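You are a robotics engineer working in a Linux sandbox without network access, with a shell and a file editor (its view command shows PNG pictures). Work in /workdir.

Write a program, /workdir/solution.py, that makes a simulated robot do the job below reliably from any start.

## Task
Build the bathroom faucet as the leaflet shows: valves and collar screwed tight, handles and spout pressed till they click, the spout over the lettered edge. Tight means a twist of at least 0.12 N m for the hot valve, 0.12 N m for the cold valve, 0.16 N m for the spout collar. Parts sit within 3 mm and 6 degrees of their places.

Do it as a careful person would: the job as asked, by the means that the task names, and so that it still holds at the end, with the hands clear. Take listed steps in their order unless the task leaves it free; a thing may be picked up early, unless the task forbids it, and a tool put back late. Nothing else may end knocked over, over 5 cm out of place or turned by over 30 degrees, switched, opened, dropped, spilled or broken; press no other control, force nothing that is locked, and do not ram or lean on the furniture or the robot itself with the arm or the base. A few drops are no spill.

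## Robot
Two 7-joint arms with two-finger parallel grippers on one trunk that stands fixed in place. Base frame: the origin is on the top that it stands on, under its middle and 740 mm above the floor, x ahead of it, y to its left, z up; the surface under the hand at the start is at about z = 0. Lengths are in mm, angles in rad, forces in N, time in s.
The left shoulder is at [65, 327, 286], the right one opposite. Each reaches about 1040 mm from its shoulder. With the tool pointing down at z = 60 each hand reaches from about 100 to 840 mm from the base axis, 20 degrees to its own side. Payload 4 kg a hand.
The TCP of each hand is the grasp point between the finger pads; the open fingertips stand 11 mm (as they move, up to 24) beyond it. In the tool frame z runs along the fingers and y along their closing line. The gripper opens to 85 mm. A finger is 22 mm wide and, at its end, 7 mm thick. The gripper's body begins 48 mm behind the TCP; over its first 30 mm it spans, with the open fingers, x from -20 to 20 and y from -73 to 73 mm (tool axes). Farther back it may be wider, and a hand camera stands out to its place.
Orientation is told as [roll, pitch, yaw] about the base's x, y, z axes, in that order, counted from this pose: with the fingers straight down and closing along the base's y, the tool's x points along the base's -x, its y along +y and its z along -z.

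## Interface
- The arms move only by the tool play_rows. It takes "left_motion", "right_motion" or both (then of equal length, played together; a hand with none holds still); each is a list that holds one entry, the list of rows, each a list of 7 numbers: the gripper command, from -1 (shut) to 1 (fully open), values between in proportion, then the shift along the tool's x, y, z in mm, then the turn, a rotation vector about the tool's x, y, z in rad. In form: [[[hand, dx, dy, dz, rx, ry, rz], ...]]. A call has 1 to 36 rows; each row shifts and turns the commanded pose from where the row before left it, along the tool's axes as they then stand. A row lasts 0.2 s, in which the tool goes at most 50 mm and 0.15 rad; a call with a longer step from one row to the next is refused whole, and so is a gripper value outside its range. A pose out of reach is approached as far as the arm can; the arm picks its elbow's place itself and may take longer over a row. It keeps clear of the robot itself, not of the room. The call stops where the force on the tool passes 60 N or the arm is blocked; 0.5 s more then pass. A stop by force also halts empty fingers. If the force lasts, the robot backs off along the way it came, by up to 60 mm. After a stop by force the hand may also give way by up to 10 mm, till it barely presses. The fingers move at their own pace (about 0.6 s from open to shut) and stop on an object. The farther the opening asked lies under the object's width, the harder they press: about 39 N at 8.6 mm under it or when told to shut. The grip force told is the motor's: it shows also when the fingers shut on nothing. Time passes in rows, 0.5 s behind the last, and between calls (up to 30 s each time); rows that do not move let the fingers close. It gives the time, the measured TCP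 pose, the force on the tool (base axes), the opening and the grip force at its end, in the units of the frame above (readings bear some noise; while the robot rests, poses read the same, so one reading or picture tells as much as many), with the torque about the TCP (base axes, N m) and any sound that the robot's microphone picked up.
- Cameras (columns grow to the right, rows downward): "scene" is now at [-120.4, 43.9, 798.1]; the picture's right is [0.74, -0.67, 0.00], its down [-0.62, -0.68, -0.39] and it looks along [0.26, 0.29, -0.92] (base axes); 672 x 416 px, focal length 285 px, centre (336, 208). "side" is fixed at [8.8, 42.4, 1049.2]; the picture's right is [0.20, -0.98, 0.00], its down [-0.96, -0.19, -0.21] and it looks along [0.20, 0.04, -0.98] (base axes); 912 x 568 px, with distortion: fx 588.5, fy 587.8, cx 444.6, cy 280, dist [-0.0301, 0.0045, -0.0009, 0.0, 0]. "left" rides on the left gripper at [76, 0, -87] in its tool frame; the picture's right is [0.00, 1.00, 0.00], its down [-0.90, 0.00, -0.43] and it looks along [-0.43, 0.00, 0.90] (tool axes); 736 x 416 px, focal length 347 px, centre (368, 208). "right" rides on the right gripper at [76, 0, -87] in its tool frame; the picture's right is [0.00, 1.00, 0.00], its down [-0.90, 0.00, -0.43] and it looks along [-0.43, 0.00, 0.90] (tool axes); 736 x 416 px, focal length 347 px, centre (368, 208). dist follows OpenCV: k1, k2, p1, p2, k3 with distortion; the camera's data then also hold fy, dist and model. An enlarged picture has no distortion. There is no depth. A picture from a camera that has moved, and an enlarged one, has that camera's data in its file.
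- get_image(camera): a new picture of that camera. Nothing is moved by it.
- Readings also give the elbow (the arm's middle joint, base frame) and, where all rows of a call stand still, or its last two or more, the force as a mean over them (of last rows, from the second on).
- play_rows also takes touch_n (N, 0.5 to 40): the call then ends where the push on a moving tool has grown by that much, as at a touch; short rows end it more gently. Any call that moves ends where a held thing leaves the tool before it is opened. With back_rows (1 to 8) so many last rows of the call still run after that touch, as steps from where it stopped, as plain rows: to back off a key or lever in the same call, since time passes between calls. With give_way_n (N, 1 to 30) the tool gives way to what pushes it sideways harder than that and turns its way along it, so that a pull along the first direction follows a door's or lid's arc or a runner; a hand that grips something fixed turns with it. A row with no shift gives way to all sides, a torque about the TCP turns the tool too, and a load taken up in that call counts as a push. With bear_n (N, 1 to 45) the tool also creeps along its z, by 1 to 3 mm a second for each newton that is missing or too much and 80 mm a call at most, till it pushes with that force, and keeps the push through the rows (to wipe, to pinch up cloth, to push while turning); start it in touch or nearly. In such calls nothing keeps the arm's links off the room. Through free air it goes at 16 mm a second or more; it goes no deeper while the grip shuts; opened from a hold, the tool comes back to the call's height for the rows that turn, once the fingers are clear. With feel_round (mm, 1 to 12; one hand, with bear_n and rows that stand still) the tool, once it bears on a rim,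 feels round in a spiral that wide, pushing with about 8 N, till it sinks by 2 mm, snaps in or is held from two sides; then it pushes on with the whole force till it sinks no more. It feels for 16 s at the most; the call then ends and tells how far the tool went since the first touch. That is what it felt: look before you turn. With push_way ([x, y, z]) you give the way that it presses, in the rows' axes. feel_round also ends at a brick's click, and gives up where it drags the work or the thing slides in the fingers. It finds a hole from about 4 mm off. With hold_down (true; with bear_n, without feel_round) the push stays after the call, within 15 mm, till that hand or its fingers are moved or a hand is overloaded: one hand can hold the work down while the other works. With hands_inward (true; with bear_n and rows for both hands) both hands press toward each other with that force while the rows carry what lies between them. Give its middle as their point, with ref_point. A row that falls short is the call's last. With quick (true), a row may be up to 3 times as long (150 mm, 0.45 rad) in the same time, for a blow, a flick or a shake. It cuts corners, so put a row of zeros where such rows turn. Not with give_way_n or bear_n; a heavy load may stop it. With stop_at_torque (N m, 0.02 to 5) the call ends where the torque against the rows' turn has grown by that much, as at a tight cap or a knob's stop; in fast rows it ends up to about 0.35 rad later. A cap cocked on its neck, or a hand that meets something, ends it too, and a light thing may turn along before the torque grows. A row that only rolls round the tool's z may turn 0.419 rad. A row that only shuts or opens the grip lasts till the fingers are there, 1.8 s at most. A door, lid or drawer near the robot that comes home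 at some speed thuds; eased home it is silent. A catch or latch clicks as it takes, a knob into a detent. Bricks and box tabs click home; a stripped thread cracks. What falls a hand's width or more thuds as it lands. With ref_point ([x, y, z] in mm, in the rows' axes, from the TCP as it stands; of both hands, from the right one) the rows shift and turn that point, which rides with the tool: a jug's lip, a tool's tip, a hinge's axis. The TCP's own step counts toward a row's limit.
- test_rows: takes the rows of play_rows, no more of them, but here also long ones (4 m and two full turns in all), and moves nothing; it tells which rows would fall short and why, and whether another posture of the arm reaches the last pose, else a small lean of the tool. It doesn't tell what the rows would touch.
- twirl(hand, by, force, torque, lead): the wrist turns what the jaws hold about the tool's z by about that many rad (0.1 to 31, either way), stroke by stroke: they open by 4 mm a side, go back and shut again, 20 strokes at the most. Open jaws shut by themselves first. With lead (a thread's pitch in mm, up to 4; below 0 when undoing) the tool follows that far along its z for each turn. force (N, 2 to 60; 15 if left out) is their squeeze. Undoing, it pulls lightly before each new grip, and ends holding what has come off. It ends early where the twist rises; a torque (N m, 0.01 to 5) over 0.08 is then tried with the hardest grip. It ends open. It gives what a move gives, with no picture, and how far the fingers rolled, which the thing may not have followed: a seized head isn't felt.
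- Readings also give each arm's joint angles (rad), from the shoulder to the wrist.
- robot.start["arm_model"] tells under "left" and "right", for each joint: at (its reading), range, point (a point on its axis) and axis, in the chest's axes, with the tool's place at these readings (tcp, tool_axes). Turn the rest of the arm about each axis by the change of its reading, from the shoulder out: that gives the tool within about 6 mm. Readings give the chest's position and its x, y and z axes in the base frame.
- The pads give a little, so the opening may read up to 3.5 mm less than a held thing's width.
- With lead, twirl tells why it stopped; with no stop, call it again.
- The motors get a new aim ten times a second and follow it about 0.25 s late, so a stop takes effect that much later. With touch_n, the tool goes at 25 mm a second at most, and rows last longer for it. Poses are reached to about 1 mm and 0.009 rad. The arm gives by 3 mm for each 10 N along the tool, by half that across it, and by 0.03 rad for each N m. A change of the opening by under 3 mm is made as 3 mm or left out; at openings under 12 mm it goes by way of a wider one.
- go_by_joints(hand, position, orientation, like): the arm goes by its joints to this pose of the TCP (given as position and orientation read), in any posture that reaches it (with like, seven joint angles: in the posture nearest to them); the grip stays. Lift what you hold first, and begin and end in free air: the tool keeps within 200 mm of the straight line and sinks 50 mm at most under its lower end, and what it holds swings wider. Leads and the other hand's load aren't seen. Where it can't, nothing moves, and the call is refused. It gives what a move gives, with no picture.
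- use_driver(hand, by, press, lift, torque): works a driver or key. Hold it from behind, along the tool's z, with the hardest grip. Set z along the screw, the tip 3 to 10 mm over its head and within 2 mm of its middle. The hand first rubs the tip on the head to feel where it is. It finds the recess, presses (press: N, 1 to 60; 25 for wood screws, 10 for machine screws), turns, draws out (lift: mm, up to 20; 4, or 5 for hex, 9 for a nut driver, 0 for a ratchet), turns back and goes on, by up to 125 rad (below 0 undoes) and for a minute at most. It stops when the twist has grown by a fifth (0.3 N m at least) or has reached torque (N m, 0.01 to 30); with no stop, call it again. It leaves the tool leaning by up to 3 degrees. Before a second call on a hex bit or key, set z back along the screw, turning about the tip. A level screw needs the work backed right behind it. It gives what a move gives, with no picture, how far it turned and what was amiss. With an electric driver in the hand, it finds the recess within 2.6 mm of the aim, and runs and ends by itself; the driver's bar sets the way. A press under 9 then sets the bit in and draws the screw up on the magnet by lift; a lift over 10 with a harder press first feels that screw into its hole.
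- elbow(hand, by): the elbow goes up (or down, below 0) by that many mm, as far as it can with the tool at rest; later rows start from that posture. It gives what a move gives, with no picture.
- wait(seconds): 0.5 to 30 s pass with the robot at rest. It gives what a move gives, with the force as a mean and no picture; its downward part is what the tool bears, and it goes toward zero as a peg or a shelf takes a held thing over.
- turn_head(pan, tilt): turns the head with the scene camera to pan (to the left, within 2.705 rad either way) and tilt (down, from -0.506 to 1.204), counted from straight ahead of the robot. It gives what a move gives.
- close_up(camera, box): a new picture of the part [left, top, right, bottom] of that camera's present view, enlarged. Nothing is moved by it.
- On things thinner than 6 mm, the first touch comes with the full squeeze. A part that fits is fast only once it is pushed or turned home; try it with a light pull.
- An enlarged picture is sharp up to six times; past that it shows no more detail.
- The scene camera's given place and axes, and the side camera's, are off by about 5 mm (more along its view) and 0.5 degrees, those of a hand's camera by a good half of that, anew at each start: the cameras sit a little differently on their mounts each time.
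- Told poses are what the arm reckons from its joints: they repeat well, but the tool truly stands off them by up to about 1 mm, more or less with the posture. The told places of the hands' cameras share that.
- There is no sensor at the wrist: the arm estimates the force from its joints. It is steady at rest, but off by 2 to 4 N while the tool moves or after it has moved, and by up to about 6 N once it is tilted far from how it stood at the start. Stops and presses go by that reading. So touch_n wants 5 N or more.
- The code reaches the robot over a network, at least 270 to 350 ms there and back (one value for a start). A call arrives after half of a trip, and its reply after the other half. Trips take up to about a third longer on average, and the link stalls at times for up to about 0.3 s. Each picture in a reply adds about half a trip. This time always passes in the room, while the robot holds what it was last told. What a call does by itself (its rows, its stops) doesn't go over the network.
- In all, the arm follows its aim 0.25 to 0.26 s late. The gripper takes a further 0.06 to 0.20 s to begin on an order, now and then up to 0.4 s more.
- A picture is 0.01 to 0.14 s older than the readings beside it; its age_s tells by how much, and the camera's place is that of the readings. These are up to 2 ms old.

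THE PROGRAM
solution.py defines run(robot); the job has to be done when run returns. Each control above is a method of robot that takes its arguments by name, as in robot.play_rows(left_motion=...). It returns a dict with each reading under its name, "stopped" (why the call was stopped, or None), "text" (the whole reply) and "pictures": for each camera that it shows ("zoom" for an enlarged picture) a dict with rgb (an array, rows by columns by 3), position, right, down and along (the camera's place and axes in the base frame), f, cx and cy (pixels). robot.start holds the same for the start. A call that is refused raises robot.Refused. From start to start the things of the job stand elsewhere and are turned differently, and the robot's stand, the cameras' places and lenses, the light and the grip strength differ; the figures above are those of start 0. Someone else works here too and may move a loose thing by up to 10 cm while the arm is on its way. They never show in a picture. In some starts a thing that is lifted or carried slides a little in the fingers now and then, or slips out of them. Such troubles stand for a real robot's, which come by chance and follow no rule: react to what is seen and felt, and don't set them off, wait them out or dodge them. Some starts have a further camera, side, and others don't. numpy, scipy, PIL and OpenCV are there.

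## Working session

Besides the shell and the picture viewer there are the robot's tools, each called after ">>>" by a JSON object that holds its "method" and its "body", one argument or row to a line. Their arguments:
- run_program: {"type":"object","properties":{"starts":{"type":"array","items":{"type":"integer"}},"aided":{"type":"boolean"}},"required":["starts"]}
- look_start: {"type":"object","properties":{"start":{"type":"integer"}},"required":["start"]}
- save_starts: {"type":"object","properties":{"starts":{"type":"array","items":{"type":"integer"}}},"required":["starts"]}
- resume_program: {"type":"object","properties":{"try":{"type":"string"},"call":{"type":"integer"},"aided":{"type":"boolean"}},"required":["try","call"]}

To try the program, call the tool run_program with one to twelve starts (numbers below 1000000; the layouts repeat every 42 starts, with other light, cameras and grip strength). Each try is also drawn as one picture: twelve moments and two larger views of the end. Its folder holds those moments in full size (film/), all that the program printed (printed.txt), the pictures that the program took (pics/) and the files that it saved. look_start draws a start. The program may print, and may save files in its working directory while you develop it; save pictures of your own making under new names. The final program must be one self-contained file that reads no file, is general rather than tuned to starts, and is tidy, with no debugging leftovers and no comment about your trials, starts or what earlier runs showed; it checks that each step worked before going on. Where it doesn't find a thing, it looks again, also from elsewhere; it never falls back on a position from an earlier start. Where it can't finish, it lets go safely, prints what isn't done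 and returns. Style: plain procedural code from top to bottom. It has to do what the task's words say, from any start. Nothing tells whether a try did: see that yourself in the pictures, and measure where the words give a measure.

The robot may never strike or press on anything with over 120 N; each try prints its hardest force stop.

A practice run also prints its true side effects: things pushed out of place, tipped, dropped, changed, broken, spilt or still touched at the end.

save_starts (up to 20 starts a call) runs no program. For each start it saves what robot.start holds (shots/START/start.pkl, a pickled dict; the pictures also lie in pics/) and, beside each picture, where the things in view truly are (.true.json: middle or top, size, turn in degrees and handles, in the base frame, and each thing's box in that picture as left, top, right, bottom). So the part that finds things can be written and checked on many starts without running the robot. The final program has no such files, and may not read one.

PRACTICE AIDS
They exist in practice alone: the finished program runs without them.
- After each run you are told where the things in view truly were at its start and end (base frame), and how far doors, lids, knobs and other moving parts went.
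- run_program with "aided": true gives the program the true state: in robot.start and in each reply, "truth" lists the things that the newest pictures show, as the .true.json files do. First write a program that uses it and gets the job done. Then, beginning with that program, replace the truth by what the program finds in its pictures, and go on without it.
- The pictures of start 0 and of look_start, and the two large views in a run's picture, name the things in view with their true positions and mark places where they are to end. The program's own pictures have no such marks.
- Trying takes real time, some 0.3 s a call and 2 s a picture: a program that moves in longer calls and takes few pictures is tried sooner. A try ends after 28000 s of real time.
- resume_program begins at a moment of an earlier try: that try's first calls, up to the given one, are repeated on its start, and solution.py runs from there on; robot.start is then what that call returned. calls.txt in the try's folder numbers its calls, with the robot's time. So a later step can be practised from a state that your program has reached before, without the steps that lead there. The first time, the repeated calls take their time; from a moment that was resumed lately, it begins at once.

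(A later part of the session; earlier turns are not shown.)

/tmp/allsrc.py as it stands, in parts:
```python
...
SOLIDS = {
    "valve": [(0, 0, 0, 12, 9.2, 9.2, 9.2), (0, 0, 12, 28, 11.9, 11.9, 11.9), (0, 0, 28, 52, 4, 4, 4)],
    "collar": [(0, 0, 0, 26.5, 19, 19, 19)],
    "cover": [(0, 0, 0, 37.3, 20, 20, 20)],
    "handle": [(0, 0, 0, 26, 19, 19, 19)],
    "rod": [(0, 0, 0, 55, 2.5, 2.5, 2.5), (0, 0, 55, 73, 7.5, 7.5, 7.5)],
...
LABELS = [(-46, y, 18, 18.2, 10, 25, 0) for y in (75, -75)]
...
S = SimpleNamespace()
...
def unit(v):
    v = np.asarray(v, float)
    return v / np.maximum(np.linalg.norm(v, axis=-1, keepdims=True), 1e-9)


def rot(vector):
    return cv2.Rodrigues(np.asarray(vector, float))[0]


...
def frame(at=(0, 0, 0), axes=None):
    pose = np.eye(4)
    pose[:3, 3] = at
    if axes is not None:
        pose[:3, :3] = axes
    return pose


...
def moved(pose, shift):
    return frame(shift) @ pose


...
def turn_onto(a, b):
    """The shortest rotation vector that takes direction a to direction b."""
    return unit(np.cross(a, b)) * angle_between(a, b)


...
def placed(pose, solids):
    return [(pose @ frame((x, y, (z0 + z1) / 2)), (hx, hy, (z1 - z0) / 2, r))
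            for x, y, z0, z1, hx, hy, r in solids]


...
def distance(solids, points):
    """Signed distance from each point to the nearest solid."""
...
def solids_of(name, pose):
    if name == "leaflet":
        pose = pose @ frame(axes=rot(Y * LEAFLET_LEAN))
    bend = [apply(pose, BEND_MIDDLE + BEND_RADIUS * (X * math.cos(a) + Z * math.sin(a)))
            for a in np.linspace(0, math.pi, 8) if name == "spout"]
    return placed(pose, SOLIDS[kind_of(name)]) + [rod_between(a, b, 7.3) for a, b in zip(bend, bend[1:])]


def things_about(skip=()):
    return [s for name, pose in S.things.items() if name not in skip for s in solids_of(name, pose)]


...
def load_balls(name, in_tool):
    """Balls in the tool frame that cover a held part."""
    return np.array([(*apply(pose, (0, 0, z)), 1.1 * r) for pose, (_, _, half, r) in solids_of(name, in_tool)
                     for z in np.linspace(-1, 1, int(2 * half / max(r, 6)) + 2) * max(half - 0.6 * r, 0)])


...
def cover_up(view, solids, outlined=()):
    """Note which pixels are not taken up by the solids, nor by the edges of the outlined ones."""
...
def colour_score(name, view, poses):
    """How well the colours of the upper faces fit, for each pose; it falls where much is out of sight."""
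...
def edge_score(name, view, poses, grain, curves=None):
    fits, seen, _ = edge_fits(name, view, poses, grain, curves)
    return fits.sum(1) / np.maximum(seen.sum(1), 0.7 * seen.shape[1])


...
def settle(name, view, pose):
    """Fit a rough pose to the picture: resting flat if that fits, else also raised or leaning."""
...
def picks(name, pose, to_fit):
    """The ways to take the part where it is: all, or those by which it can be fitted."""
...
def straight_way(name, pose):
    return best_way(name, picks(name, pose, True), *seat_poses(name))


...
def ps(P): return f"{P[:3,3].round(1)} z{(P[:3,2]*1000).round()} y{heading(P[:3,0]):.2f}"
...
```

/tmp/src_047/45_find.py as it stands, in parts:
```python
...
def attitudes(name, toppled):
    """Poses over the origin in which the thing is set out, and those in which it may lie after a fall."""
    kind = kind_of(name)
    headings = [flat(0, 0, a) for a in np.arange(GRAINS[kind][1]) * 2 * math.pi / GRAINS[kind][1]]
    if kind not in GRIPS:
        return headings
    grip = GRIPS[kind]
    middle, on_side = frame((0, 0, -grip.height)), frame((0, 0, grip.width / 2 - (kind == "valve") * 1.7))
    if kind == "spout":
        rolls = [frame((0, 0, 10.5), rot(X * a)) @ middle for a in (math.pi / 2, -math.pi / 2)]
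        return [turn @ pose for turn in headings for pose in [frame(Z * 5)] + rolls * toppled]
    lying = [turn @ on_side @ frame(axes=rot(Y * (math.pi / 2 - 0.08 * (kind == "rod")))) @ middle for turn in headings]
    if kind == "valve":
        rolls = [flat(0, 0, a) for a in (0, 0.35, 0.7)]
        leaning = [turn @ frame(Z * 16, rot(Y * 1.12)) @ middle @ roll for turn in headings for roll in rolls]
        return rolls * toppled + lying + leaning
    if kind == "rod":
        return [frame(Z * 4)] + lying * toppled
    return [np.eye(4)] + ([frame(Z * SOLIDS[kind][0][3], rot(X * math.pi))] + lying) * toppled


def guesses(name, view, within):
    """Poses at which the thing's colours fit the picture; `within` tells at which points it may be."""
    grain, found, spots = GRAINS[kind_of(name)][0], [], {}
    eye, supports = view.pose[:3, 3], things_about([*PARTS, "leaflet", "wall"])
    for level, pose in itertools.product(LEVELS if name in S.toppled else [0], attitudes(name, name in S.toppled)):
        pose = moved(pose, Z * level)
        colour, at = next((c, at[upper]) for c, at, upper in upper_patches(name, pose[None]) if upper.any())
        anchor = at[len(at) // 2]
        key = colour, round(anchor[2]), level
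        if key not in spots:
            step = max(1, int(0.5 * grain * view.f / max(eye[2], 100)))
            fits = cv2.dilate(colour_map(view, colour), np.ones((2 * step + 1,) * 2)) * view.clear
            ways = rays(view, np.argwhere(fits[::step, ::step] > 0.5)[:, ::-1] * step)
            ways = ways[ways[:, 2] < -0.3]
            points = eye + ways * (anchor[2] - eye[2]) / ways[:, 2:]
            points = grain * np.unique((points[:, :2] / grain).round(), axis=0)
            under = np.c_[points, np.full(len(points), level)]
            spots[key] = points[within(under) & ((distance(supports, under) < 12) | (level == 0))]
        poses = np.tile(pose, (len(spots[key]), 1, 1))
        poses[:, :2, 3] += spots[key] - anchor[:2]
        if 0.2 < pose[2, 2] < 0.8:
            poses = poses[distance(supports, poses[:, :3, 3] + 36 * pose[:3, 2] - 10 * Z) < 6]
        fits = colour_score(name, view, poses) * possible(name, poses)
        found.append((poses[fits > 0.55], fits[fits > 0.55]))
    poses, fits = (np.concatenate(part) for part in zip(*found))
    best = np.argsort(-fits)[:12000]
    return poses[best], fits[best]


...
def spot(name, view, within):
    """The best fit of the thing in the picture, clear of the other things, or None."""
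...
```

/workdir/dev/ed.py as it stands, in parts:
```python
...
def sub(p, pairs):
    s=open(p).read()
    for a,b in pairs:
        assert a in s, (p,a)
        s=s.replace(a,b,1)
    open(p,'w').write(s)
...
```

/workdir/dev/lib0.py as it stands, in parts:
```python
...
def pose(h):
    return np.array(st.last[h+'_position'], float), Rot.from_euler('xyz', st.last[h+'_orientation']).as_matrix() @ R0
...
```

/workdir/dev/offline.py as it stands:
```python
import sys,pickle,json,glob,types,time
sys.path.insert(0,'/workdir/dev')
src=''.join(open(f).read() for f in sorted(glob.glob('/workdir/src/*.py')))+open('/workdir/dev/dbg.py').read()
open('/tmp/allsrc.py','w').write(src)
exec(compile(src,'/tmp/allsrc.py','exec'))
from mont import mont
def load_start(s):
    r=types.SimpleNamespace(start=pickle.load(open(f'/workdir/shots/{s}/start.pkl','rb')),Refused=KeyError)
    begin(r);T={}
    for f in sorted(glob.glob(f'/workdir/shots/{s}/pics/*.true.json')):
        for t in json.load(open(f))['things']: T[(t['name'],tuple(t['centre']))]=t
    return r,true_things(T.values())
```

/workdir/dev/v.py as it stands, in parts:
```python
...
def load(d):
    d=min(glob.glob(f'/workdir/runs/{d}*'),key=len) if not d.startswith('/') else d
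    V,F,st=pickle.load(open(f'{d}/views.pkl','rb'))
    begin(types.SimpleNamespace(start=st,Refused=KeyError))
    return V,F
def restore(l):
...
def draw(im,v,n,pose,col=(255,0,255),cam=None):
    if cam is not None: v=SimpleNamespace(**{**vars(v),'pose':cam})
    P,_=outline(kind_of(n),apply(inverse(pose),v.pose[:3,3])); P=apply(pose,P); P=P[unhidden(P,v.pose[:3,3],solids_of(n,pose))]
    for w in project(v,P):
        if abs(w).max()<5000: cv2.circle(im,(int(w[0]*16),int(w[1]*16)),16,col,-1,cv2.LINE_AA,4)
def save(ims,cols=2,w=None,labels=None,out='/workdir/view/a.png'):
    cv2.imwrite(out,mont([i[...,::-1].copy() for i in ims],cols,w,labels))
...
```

View /workdir/view/a.png

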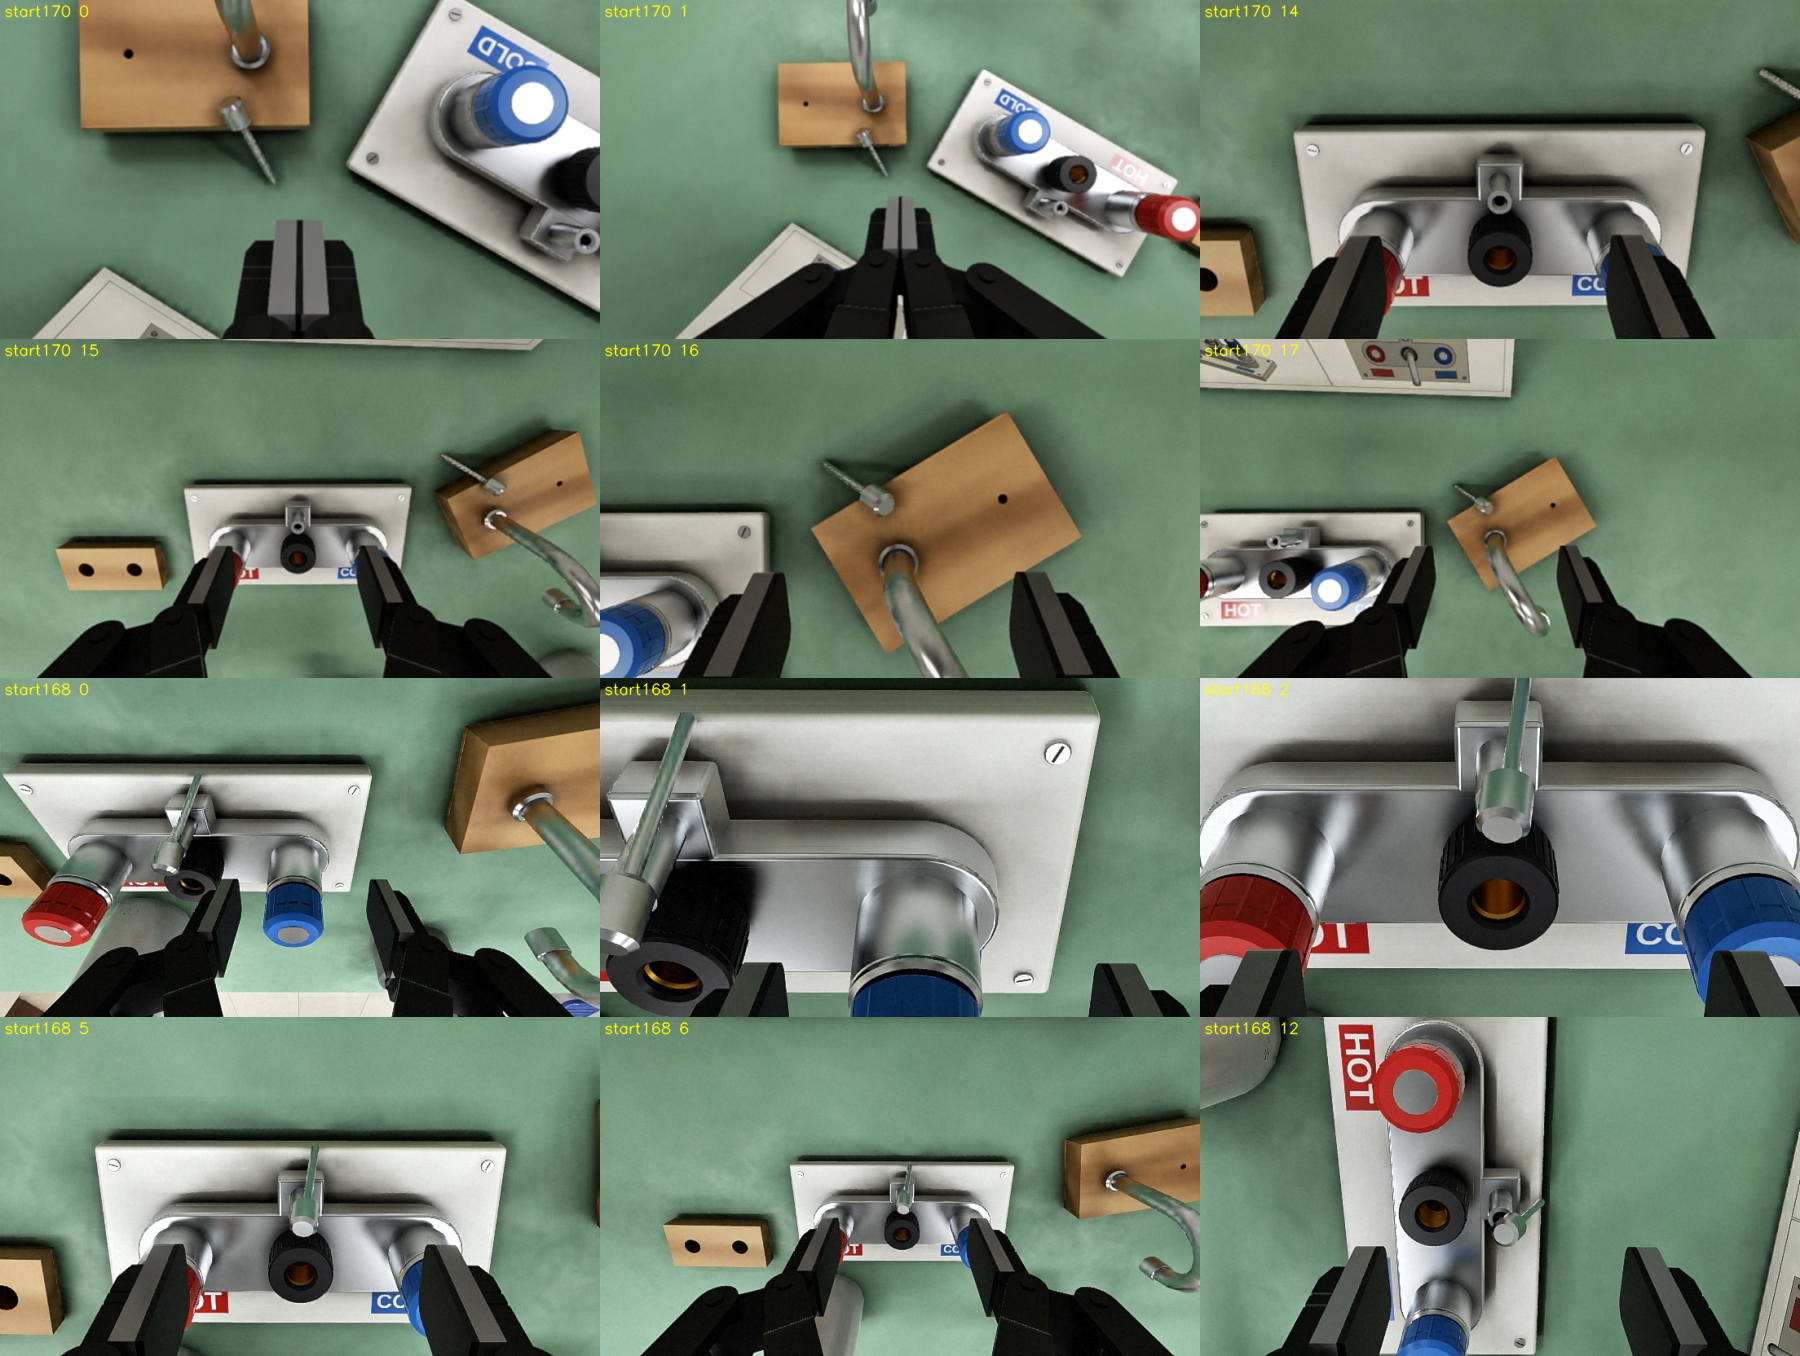

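```bash
cd /workdir/dev; cat ed.py; python3 - <<'E'
from ed import *
sub('45_find.py','''        return [frame(Z * 4)] + lying * toppled
''','''        leaning = [turn @ frame(Z * 2, rot(Y * tilt)) for turn in headings for tilt in (0.5, 0.7, 0.9, 1.1, 1.3)]
        return [frame(Z * 4)] + (lying + leaning) * toppled
''')
sub('45_find.py','''        if 0.2 < pose[2, 2] < 0.8:
            poses = poses[distance(supports, poses[:, :3, 3] + 36 * pose[:3, 2] - 10 * Z) < 6]
''','''        if 0.2 < pose[2, 2] < 0.9:
            poses = poses[propped(name, poses, supports)]
''')
sub('45_find.py','''def guesses(name, view, within):
''','''def propped(name, poses, supports):
    """Which poses of a leaning valve or rod have something to lean on."""
    feet, axes = poses[:, :3, 3], poses[:, :3, 2]
    if name != "rod":
        return distance(supports, feet + 36 * axes - 10 * Z) < 6
    about = things_about([name, "wall"])
    standing = np.abs(np.minimum(distance(supports, feet), feet[:, 2]) - 2) < 4
    gaps = [distance(about, feet[standing] + z * axes[standing]) - r for z, r in ((35, 3), (48, 3), (58, 7), (67, 7))]
    standing[standing] = np.abs(np.min(gaps, 0)) < 3
    return standing


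def guesses(name, view, within):
''')
E
cat > x3.py <<'E'
from v import *
import multiprocessing as mp
def job(a):
    run,k=a
    V,F=load(run); v=restore(V[k]); S.toppled.add('rod'); S.things.pop('rod',None)
    t=time.process_time(); f=spot('rod',v,on_table); t=time.process_time()-t
    im=v.rgb.copy()
    if f: draw(im,v,'rod',f.pose)
    return im,f'{run[4:]} {k} '+(f'q{f.quality:.2f} m{f.match:.2f} e{f.edge:.2f} c{f.colour:.2f} {f.pose[:3,3].round()} {f.pose[:3,2].round(2)}' if f else 'none')+f' {t:.0f}s'
J=[(run,k) for run,ks in (('044_start170',(0,1,14,15,16,17)),('046_start168',(0,1,2,5,6,12))) for k in ks]
with mp.Pool(6) as p: R=p.map(job,J)
for r in R: print(r[1])
save([r[0] for r in R],3,600,[r[1][:20] for r in R])
E
nproc; OMP_NUM_THREADS=1 python3 x3.py
```

```text
import os
os.chdir('/workdir')
def sub(p, pairs):
    s=open(p).read()
    for a,b in pairs:
        assert a in s, (p,a)
        s=s.replace(a,b,1)
    open(p,'w').write(s)
def block(p, start, end, new):
    s=open(p).read(); i=s.index(start); j=s.index(end,i+1) if end else len(s); open(p,'w').write(s[:i]+new+s[j:])
2
start170 0 q0.31 m0.22 e0.40 c0.86 [335.  -7.  38.] [0.15 0.99 0.08] 4s
start170 1 q0.40 m0.38 e0.54 c1.00 [347.  90.  49.] [-0.24  0.96 -0.13] 5s
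start170 14 q0.35 m0.32 e0.38 c0.89 [332. 166.  21.] [ 0.23 -0.97  0.08] 4s
start170 15 q0.45 m0.39 e0.51 c0.97 [395. -95.   4.] [-0.49 -0.87  0.08] 5s
start170 16 q0.33 m0.40 e0.39 c0.86 [336. -25.  47.] [ 0.04  0.99 -0.15] 3s
start170 17 q0.39 m0.52 e0.38 c0.95 [334. 160.  15.] [ 0.06 -0.89  0.45] 5s
start168 0 q0.49 m0.57 e0.41 c1.00 [242. 155.  21.] [0.07 0.99 0.08] 5s
start168 1 q0.45 m0.52 e0.37 c1.00 [242. 156.  21.] [0.04 1.   0.08] 3s
start168 2 q0.42 m0.42 e0.43 c0.97 [248. 296.  38.] [ 0.08 -0.99  0.08] 3s
start168 5 q0.34 m0.30 e0.38 c0.98 [234. 153.  21.] [0.21 0.98 0.08] 4s
start168 6 q0.47 m0.43 e0.50 c0.99 [247. 297.  38.] [ 0.07 -0.99  0.08] 5s
start168 12 q0.47 m0.38 e0.56 c1.00 [233. 151.  38.] [0.18 0.98 0.08] 4sTraceback (most recent call last):
  File "<stdin>", line 2, in <module>
TypeError: sub() takes 2 positional arguments but 3 were given
```

```bash
cd /workdir/dev; python3 - <<'E'
from ed import *
sub('src/45_find.py',[('''        return [frame(Z * 4)] + lying * toppled
''','''        leaning = [turn @ frame(Z * 2, rot(Y * tilt)) for turn in headings for tilt in (0.5, 0.7, 0.9, 1.1, 1.3)]
        return [frame(Z * 4)] + (lying + leaning) * toppled
'''),('''        if 0.2 < pose[2, 2] < 0.8:
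            poses = poses[distance(supports, poses[:, :3, 3] + 36 * pose[:3, 2] - 10 * Z) < 6]
''','''        if 0.2 < pose[2, 2] < 0.9:
            poses = poses[propped(name, poses, supports)]
'''),('''def guesses(name, view, within):
''','''def propped(name, poses, supports):
    """Which poses of a leaning valve or rod have something to lean on."""
    feet, axes = poses[:, :3, 3], poses[:, :3, 2]
    if name != "rod":
        return distance(supports, feet + 36 * axes - 10 * Z) < 6
    about = things_about([name, "wall"])
    standing = np.abs(np.minimum(distance(supports, feet), feet[:, 2]) - 2) < 4
    gaps = [distance(about, feet[standing] + z * axes[standing]) - r for z, r in ((35, 3), (48, 3), (58, 7), (67, 7))]
    standing[standing] = np.abs(np.min(gaps, 0)) < 3
    return standing


def guesses(name, view, within):
''')])
E
sed -i 's/mp.Pool(6)/mp.Pool(2)/' x3.py; OMP_NUM_THREADS=1 python3 x3.py
```

```text
start170 0 q0.33 m0.24 e0.42 c0.91 [329.  -8.  21.] [0.24 0.97 0.08] 14s
start170 1 q0.38 m0.50 e0.42 c1.00 [315. 112.  50.] [ 0.1  -0.5   0.86] 20s
start170 14 q0.44 m0.43 e0.45 c1.00 [283.  14.  38.] [0.82 0.35 0.45] 14s
start170 15 q0.45 m0.39 e0.51 c0.97 [395. -95.   4.] [-0.49 -0.87  0.08] 18s
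start170 16 q0.48 m0.43 e0.52 c0.87 [402. -83.   2.] [-0.44 -0.65  0.62] 11s
start170 17 q0.33 m0.23 e0.43 c1.00 [331. 160.  22.] [ 0.26 -0.96  0.08] 17s
start168 0 q0.38 m0.39 e0.49 c0.93 [241. 151.  32.] [0.34 0.93 0.13] 17s
start168 1 q0.45 m0.52 e0.37 c1.00 [242. 156.  21.] [0.04 1.   0.08] 11s
start168 2 q0.53 m0.63 e0.43 c1.00 [242. 177.  21.] [0.26 0.74 0.62] 13s
start168 5 q0.42 m0.38 e0.45 c1.00 [175. 292.  21.] [ 0.74 -0.25  0.62] 14s
start168 6 q0.46 m0.44 e0.48 c0.99 [246. 297.  37.] [ 0.07 -0.99  0.08] 17s
start168 12 q0.55 m0.51 e0.59 c1.00 [196. 167.  38.] [0.12 0.46 0.88] 15s
```

View /workdir/view/a.png

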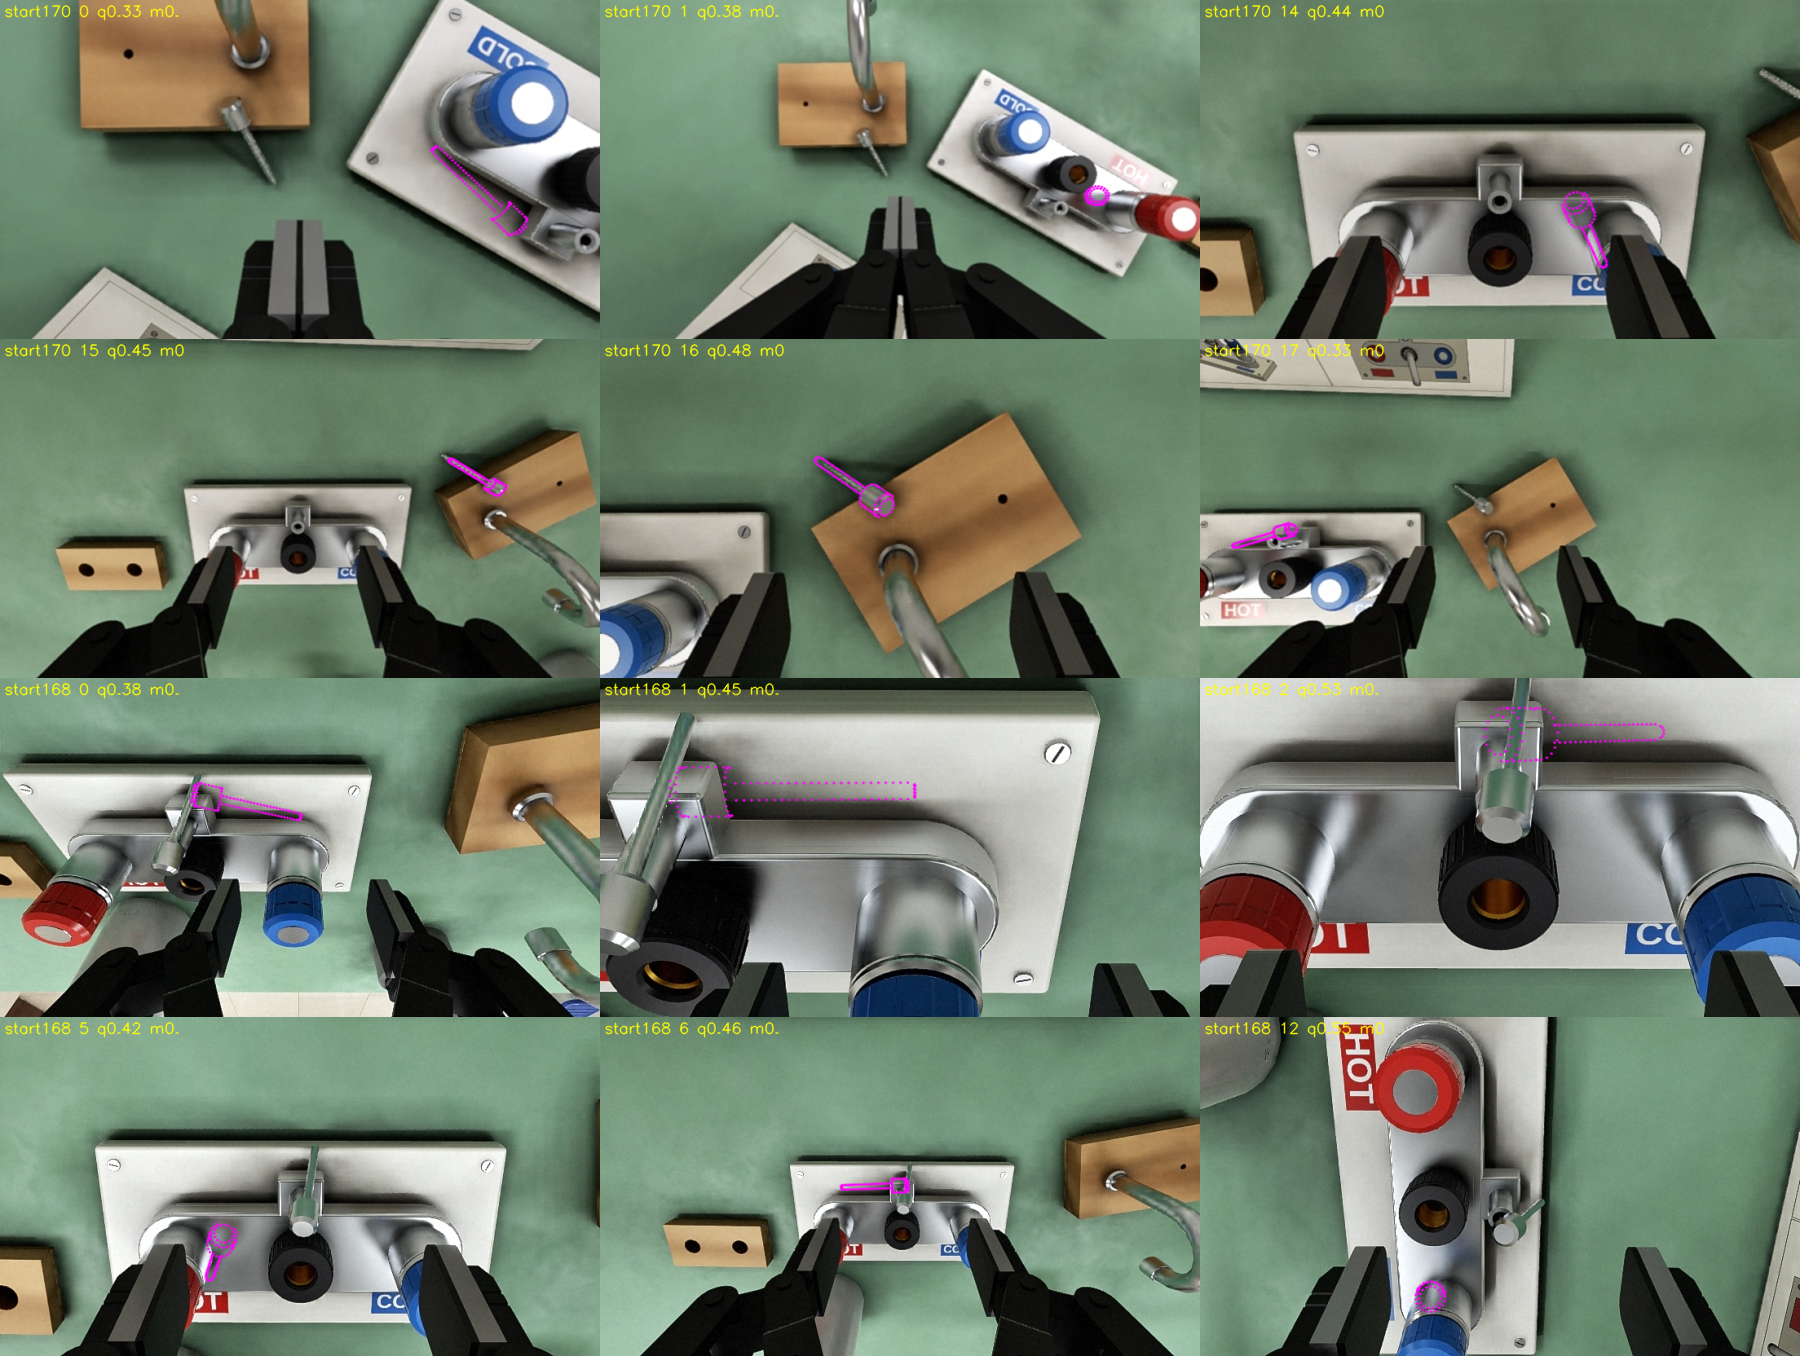

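```bash
cd /workdir/dev; cat > x4.py <<'E'
from v import *
V,F=load('044_start170')
true=frame((402,-83,2),rot(turn_onto(Z,unit([-.44,-.65,.62]))))
for k in (0,1,15,16,17):
    v=restore(V[k]); S.toppled.add('rod'); S.things.pop('rod',None)
    tall=[s for t in ('leaflet','spout') for s in solids_of(t,S.things[t])]
    labels, slabs = (placed(S.things["plate"], solids) for solids in (LABELS, SOLIDS["plate"][:3]))
    cover_up(v, v.hiding + tall + labels, slabs + labels + tall[:1])
    poses,sc=guesses('rod',v,on_table)
    f=settle('rod',v,true)
    d=np.linalg.norm(poses[:,:3,3]-true[:3,3],axis=1)+60*np.linalg.norm(poses[:,:3,2]-true[:3,2],axis=1)
    print(k,len(poses),'min colour kept %.2f'%sc.min(),'nearest %.1f'%d.min(),'| true colour %.2f edge %.2f'%(colour_score('rod',v,true[None])[0],edge_score('rod',v,true[None],2.5)[0]),'settled q%.2f m%.2f e%.2f c%.2f'%(f.quality,f.match,f.edge,f.colour),ps(f.pose))
S.things['rod']=true; S.plates={}; S.fences=V[0]['fences']
print('picks',[(p.hand,round(p.lean,2)) for p in picks('rod',true,False)], straight_way('rod',true) is not None)
E
python3 x4.py
```

```text
0 12000 min colour kept 1.00 nearest 109.5 | true colour 0.07 edge 0.46 settled q0.35 m0.35 e0.35 c1.00 [402.2 -79.3   0.8] z[-412. -668.  620.] y-0.15
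1 12000 min colour kept 1.00 nearest 118.8 | true colour 0.30 edge 0.46 settled q0.07 m0.56 e0.53 c0.41 [402.3 -83.    1.4] z[-446. -645.  620.] y-0.21
15 12000 min colour kept 1.00 nearest 39.1 | true colour 1.00 edge 0.41 settled q0.47 m0.43 e0.50 c1.00 [402.8 -83.8   2.9] z[-442. -648.  620.] y-0.20
16 12000 min colour kept 1.00 nearest 10.4 | true colour 0.87 edge 0.46 settled q0.47 m0.42 e0.53 c0.86 [402.5 -82.6   1.5] z[-437. -652.  620.] y-0.19
17 12000 min colour kept 1.00 nearest 119.3 | true colour 0.88 edge 0.38 settled q0.45 m0.45 e0.44 c0.87 [402.3 -82.6   1.7] z[-437. -652.  620.] y-0.19
picks [] False
```

```bash
cd /workdir; for d in runs/03[0-9]_* runs/04[3-6]_*; do if [ -f $d/say.txt ] && grep -q "DROP rod" $d/say.txt; then echo "== $d"; awk '/DROP rod/{p=1} p' $d/say.txt | grep -v "view\|found\|note" | head -9 | cut -c1-150; fi; done; grep -n "DEBUG" src/*.py | cut -c1-170
```

```text
== runs/037_start43
1405 DROP rod [ 444.9 -160.6  226.3]
1406 ODD play_rows {} heard: thud
1408 ODD play_rows {} heard: thud
1408 TROUBLE rod the rod has slipped out
1411 rod [ 436.9 -305.5    1. ] z[ 71. 994.  80.] y1.50 ('left', 0, False)
1418   seen [ 439.  -305.5    3.2] z[ 36. 996.  80.] y1.53 off [0.36 0.04]
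1440 rod [470.1  87.7   3.5] z[-256.  963.   80.] y1.83 ('left', 0.52, True)
1447   seen [470.9  88.1   2.2] z[-266.  961.   80.] y1.84 off [0.24 0.01]
1466     track rod [0.87 0.87 0.85 0.83 0.64 0.72] 0.87 [-0.75 -0.38  0.97] [ 0.   -0.01 -0.  ]
== runs/037_start45
1445 DROP rod [657.7 -24.1 129.6]
1448 TROUBLE rod the rod has slipped out
1450 rod [659.6 -23.9   4. ] z[   0.    0. 1000.] y0.00 ('right', 0, True)
1456   seen [660.1 -24.3   4.3] z[   0.    0. 1000.] y0.00 off [0.72 0.  ]
1475     track rod [0.73 0.71 0.58 0.83 0.61 0.7 ] 0.83 [-3.51  1.01 -0.84] [-0.02 -0.05 -0.  ]
1475   plate 0.25 [-0.    0.13 -0.26]
1481   lowered 1.60 [-0.9  1.4  0.4]
1483     track rod [0.3  0.82 0.84 0.77 0.89 0.39] 0.89 [-0.03  0.04 -0.07] [-0.03  0.01 -0.  ]
1483   seat 0.89 0.39 1.00 [38.   0.  37.9] z[  26.  -10. 1000.] y0.00
== runs/037_start53
1502 DROP rod [268.6 -11.2 194. ]
1503 ODD play_rows {} heard: thud
1505 TROUBLE rod the rod has slipped out
1508 rod [268.3 -23.8   2.8] z[917. 392.  80.] y0.40 ('left', -0.26, False)
1526   seen [268.6 -23.7   3.3] z[923. 377.  80.] y0.39 off [0.69 0.02]
1536 ODD play_rows {} stopped in row 1 (left hand): the held thing left the tool; the commanded pose is now the measured one
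1540 TROUBLE rod the jaws missed the rod
1543 rod [252.3 -28.7   2.1] z[941. 328.  80.] y0.34 None
1543 TROUBLE rod no hand can get at the rod
== runs/043_start168
1457 DROP rod [290.4  69.2 184.8]
1459 ODD play_rows {} heard: thud
1460 TROUBLE rod the rod has slipped out
1463 rod [295.9  67.8   2.1] z[-980.  181.   80.] y2.96 None
1463   drag right [45.  0.  0.] 0 0
1487 rod [342.2  69.5   2.5] z[-982.  171.   80.] y2.97 None
1487   drag right [45.  0.  0.] 0 0
1509 rod [390.3  72.4   2.3] z[-984.  159.   80.] y2.98 ('right', 0.52, True)
1519   seen [390.9  72.9   2.1] z[-985.  155.   80.] y2.99 off [0.6 0. ]
== runs/043_start170
1368 DROP rod [383.2 -74.  159.1]
1371 TROUBLE rod the rod has slipped out
1549 rod [ 517.5 -114.2    2. ] z[ 49. 996.  80.] y1.52 None
1549   drag left [-43.47  11.65   0.  ] 0 0
1567     track rod [0.27 0.45 0.37 0.17 0.44 0.35] 0.48 [-6.1   2.36  1.24] [-0.   -0.    0.05]
1683 rod [ 514.8 -199.4    2.4] z[ 38. 996.  80.] y1.53 None
1683   drag left [-31.82 -31.82   0.  ] 0 0
1695 rod [518.2 -84.5   2.6] z[ -61. -995.   80.] y-1.63 None
1695   drag left [-43.47  11.65   0.  ] 0 0
== runs/043_start177
1365 DROP rod [ 417.3 -102.9  222.7]
1366 ODD play_rows {} heard: thud
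1368 TROUBLE rod the rod has slipped out
1370 rod [479.6 -65.8  26.1] z[-883. -464.   74.] y-3.06 None
1370   drag right [-38.97 -22.5    0.  ] 0 0
1392 rod [485.6 -71.8  24.8] z[-948. -298.  112.] y-2.11 None
1392   drag right [45.  0.  0.] 0 0
1412 rod [535.9 -84.9   2.9] z[-957. -279.   80.] y-2.86 None
1412   drag right [ 11.65 -43.47   0.  ] 0 0
src/20_arm.py:250:    note("route", hand=hand, goal=goal, balls=balls, solids=solids)  # DEBUG
src/30_motion.py:109:                say("  POSTURE from", start, "like", posture, "got", joints(hand), splits)  # DEBUG
src/40_sight.py:52:    S.log(camera, view)  # DEBUG
src/40_sight.py:191:    S.trace = [(camera, apply(state(x)[0], match[0])) for camera, match in zip(state(x)[1], matches)]  # DEBUG
src/45_find.py:272:    S.log(name, view, judge(name, view, best))  # DEBUG
src/45_find.py:273:    say("    track", name, np.array([f.match for f in fits[:6]]), round(best.match, 2), best.pose[:3, 3] - pose[:3, 3], rotvec(best.pose[:3, :3] @ pose
src/45_find.py:297:    S.log(name, view, best)  # DEBUG
src/55_look.py:178:            say("calibrated", hand, len(views), found.match, found.mount[:3, 3], rotvec(found.mount[:3, :3]) * 1000, ps(found.pose), found.pose[:3, 3] 
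src/55_look.py:184:        say("NOT CALIBRATED", hand, far, len(views), found and found.match)  # DEBUG
src/55_look.py:298:    S.log("plate", view, found)  # DEBUG
src/55_look.py:299:    say("  plate", found.match, found.pose[:3, 3] - known[:3, 3])  # DEBUG
src/55_look.py:332:    say("  seat", round(best.match, 2), round(best.edge, 2), round(best.colour, 2), ps(inverse(S.things["plate"]) @ best.pose))  # DEBUG
src/60_work.py:50:    say("  seen", ps(pose), "off", np.array(gap(grasp, pick.at)))  # DEBUG
src/60_work.py:126:        say("  lowered", round(high, 1), force(hand))  # DEBUG
src/60_work.py:130:            say("  felt", extra(S.now))  # DEBUG
src/60_work.py:158:    say("  drag", hand, shift, lean, aside)  # DEBUG
src/60_work.py:182:    say(name, ps(pose), way and (way.pick.hand, way.pick.lean, not way.rests))  # DEBUG
src/60_work.py:226:    say("screw", hand, steps, rise)  # DEBUG
src/60_work.py:235:        say("   ", round(tool_pose(hand)[2, 3] - bottom[2, 3], 1), round(rise, 1), opening(hand), force(hand), reply.get("fingers rolled"), extra(reply
src/60_work.py:246:    say("  stops", stops, _)  # DEBUG
src/60_work.py:256:            say("    press", push, force(hand), S.now[hand + "_position"], extra(S.now))  # DEBUG
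src/60_work.py:260:            say("    more", force(hand), S.now[hand + "_position"], extra(S.now))  # DEBUG
src/60_work.py:298:            say("    pulled", force(hand), S.now[hand + "_ft_torque"], extra(S.now))  # DEBUG
src/60_work.py:301:        say("    turned", round(askew, 3), force(hand), S.now[hand + "_ft_torque"], extra(S.now))  # DEBUG
src/60_work.py:349:            say("TROUBLE", name, trouble)  # DEBUG
src/60_work.py:371:        say("survey", missing(), S.table.ravel())  # DEBUG
```

```bash
cd /workdir; cp /tmp/src_047/45_find.py src/45_find.py; cd dev; python3 - <<'E'
from ed import *
sub('src/45_find.py',[('''        return [frame(Z * 4)] + lying * toppled
''','''        leaning = [frame(Z * 2, rot(Y * a)) for a in (0.5, 0.7, 0.9, 1.1, 1.3)]
        leaning += [frame(Z * 9.5, rot(Y * a)) @ middle for a in (1.85, 2.1, 2.35)]
        return [frame(Z * 4)] + (lying + [turn @ pose for turn in headings for pose in leaning]) * toppled
'''),('''        pose = moved(pose, Z * level)
''','''        leaning = name == "rod" and 0.2 < abs(pose[2, 2]) < 0.9
        if leaning and level:
            continue
        pose = moved(pose, Z * level)
'''),('''        if 0.2 < pose[2, 2] < 0.8:
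''','''        if leaning:
            poses = poses[propped(poses)]
        elif 0.2 < pose[2, 2] < 0.8:
'''),('''    best = np.argsort(-fits)[:12000]
''','''    best = np.argsort(-fits)[:None if name in S.toppled else 12000]
'''),('''def guesses(name, view, within):
''','''def propped(poses):
    """At which poses the rod just touches another thing."""
    balls, others = load_balls("rod", np.eye(4))[::2], things_about(["rod", "wall"])
    gaps = distance(others, poses[:, None, :3, 3] + balls[:, 2:3] * poses[:, None, :3, 2]) - balls[:, 3]
    return np.abs(gaps.min(1)) < 3


def guesses(name, view, within):
''')])
E
cat > x5.py <<'E'
from v import *
V,F=load('044_start170')
print(load_balls('rod',np.eye(4))[::2])
for k in (0,1,15):
  for name in ('rod','first cover','spout','hot valve','hot handle','collar'):
    v=restore(V[k]); S.toppled.add(name); S.things.pop(name,None)
    tall=[s for t in ('leaflet','spout') if t in S.things for s in solids_of(t,S.things[t])]
    labels, slabs = (placed(S.things["plate"], solids) for solids in (LABELS, SOLIDS["plate"][:3]))
    cover_up(v, v.hiding + tall + labels, slabs + labels + tall[:1])
    t=time.process_time(); poses,sc=guesses(name,v,on_table); t1=time.process_time()
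    f=spot(name,v,on_table); t2=time.process_time()
    print(k,name,len(poses),(sc>.999).sum(),'%.1f %.1f'%(t1-t,t2-t1),f and (round(f.quality,2),ps(f.pose)))
E
OMP_NUM_THREADS=1 python3 x5.py
```

```text
[[ 0.    0.    1.5   2.75]
 [ 0.    0.   11.9   2.75]
 [ 0.    0.   22.3   2.75]
 [ 0.    0.   32.7   2.75]
 [ 0.    0.   43.1   2.75]
 [ 0.    0.   53.5   2.75]
 [ 0.    0.   62.5   8.25]
 [ 0.    0.   68.5   8.25]]Traceback (most recent call last):
  File "/workdir/dev/x5.py", line 10, in <module>
    t=time.process_time(); poses,sc=guesses(name,v,on_table); t1=time.process_time()
                                    ~~~~~~~^^^^^^^^^^^^^^^^^
  File "/tmp/allsrc.py", line 977, in guesses
    colour, at = next((c, at[upper]) for c, at, upper in upper_patches(name, pose[None]) if upper.any())
                 ~~~~^^^^^^^^^^^^^^^^^^^^^^^^^^^^^^^^^^^^^^^^^^^^^^^^^^^^^^^^^^^^^^^^^^^^^^^^^^^^^^^^^^^
StopIteration
```

```bash
cd /workdir/dev; sed -i 's/(1.85, 2.1, 2.35)/(1.8, 2.0, 2.2)/' ../src/45_find.py; OMP_NUM_THREADS=1 python3 x5.py | tail -18
```

```text
0 rod 65258 27301 14.6 15.9 (np.float64(0.33), '[335.2  -6.7  48.9] z[ 176.  940. -291.] y-2.63')
0 first cover 11836 5300 0.4 1.9 (np.float64(0.43), '[374.1  35.6  37.7] z[-999.  -11.   38.] y-1.68')
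0 spout 5508 0 1.6 4.8 (np.float64(0.16), '[ 364.8 -112.6   29.7] z[-489.  872.    0.] y-2.63')
0 hot valve 451 0 0.5 0.5 None
0 hot handle 0 0 0.1 0.1 None
0 collar 3791 1061 0.2 1.8 (np.float64(0.21), '[329.6  57.7  54.8] z[-865. -501.    0.] y-2.62')
1 rod 124819 50656 21.8 24.2 (np.float64(0.41), '[399.4 -87.2   2.2] z[-367. -529.  765.] y-2.18')
1 first cover 21222 8868 0.6 2.2 (np.float64(0.55), '[336.7 107.5  50.4] z[1000.    6.  -26.] y-1.60')
1 spout 19115 41 2.7 5.8 (np.float64(0.67), '[ 334.9 -137.6    5.3] z[   0.    0. 1000.] y-2.61')
1 hot valve 981 0 0.7 1.8 (np.float64(0.19), '[260.2 243.2   5.4] z[821. 269. 504.] y-0.03')
1 hot handle 2207 718 0.2 1.4 (np.float64(0.5), '[293.1 183.9  52.2] z[  -1. -164.  986.] y0.00')
1 collar 9180 3536 0.3 1.8 (np.float64(0.62), '[455.6 119.4  19.3] z[-993.   58. -106.] y0.63')
15 rod 105420 39652 19.7 22.5 (np.float64(0.5), '[401.  -80.2  21.4] z[-482. -872.   80.] y-2.08')
15 first cover 22835 9438 0.5 2.2 (np.float64(0.39), '[311.   97.   55.8] z[ 95. 995.   0.] y1.48')
15 spout 21248 21 2.4 6.3 (np.float64(0.56), '[ 336.2 -138.8    4. ] z[  -7.   27. 1000.] y-2.60')
15 hot valve 4844 44 0.6 1.3 (np.float64(0.2), '[259.  354.9   7.2] z[ 334. -836.  436.] y-0.49')
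15 hot handle 145 0 0.1 0.8 (np.float64(0.06), '[282.3 274.   19. ] z[-991.  133.    0.] y3.01')
15 collar 5813 641 0.3 2.0 (np.float64(0.15), '[338.7  92.4 100.1] z[ 182. -983.  -37.] y0.22')
```

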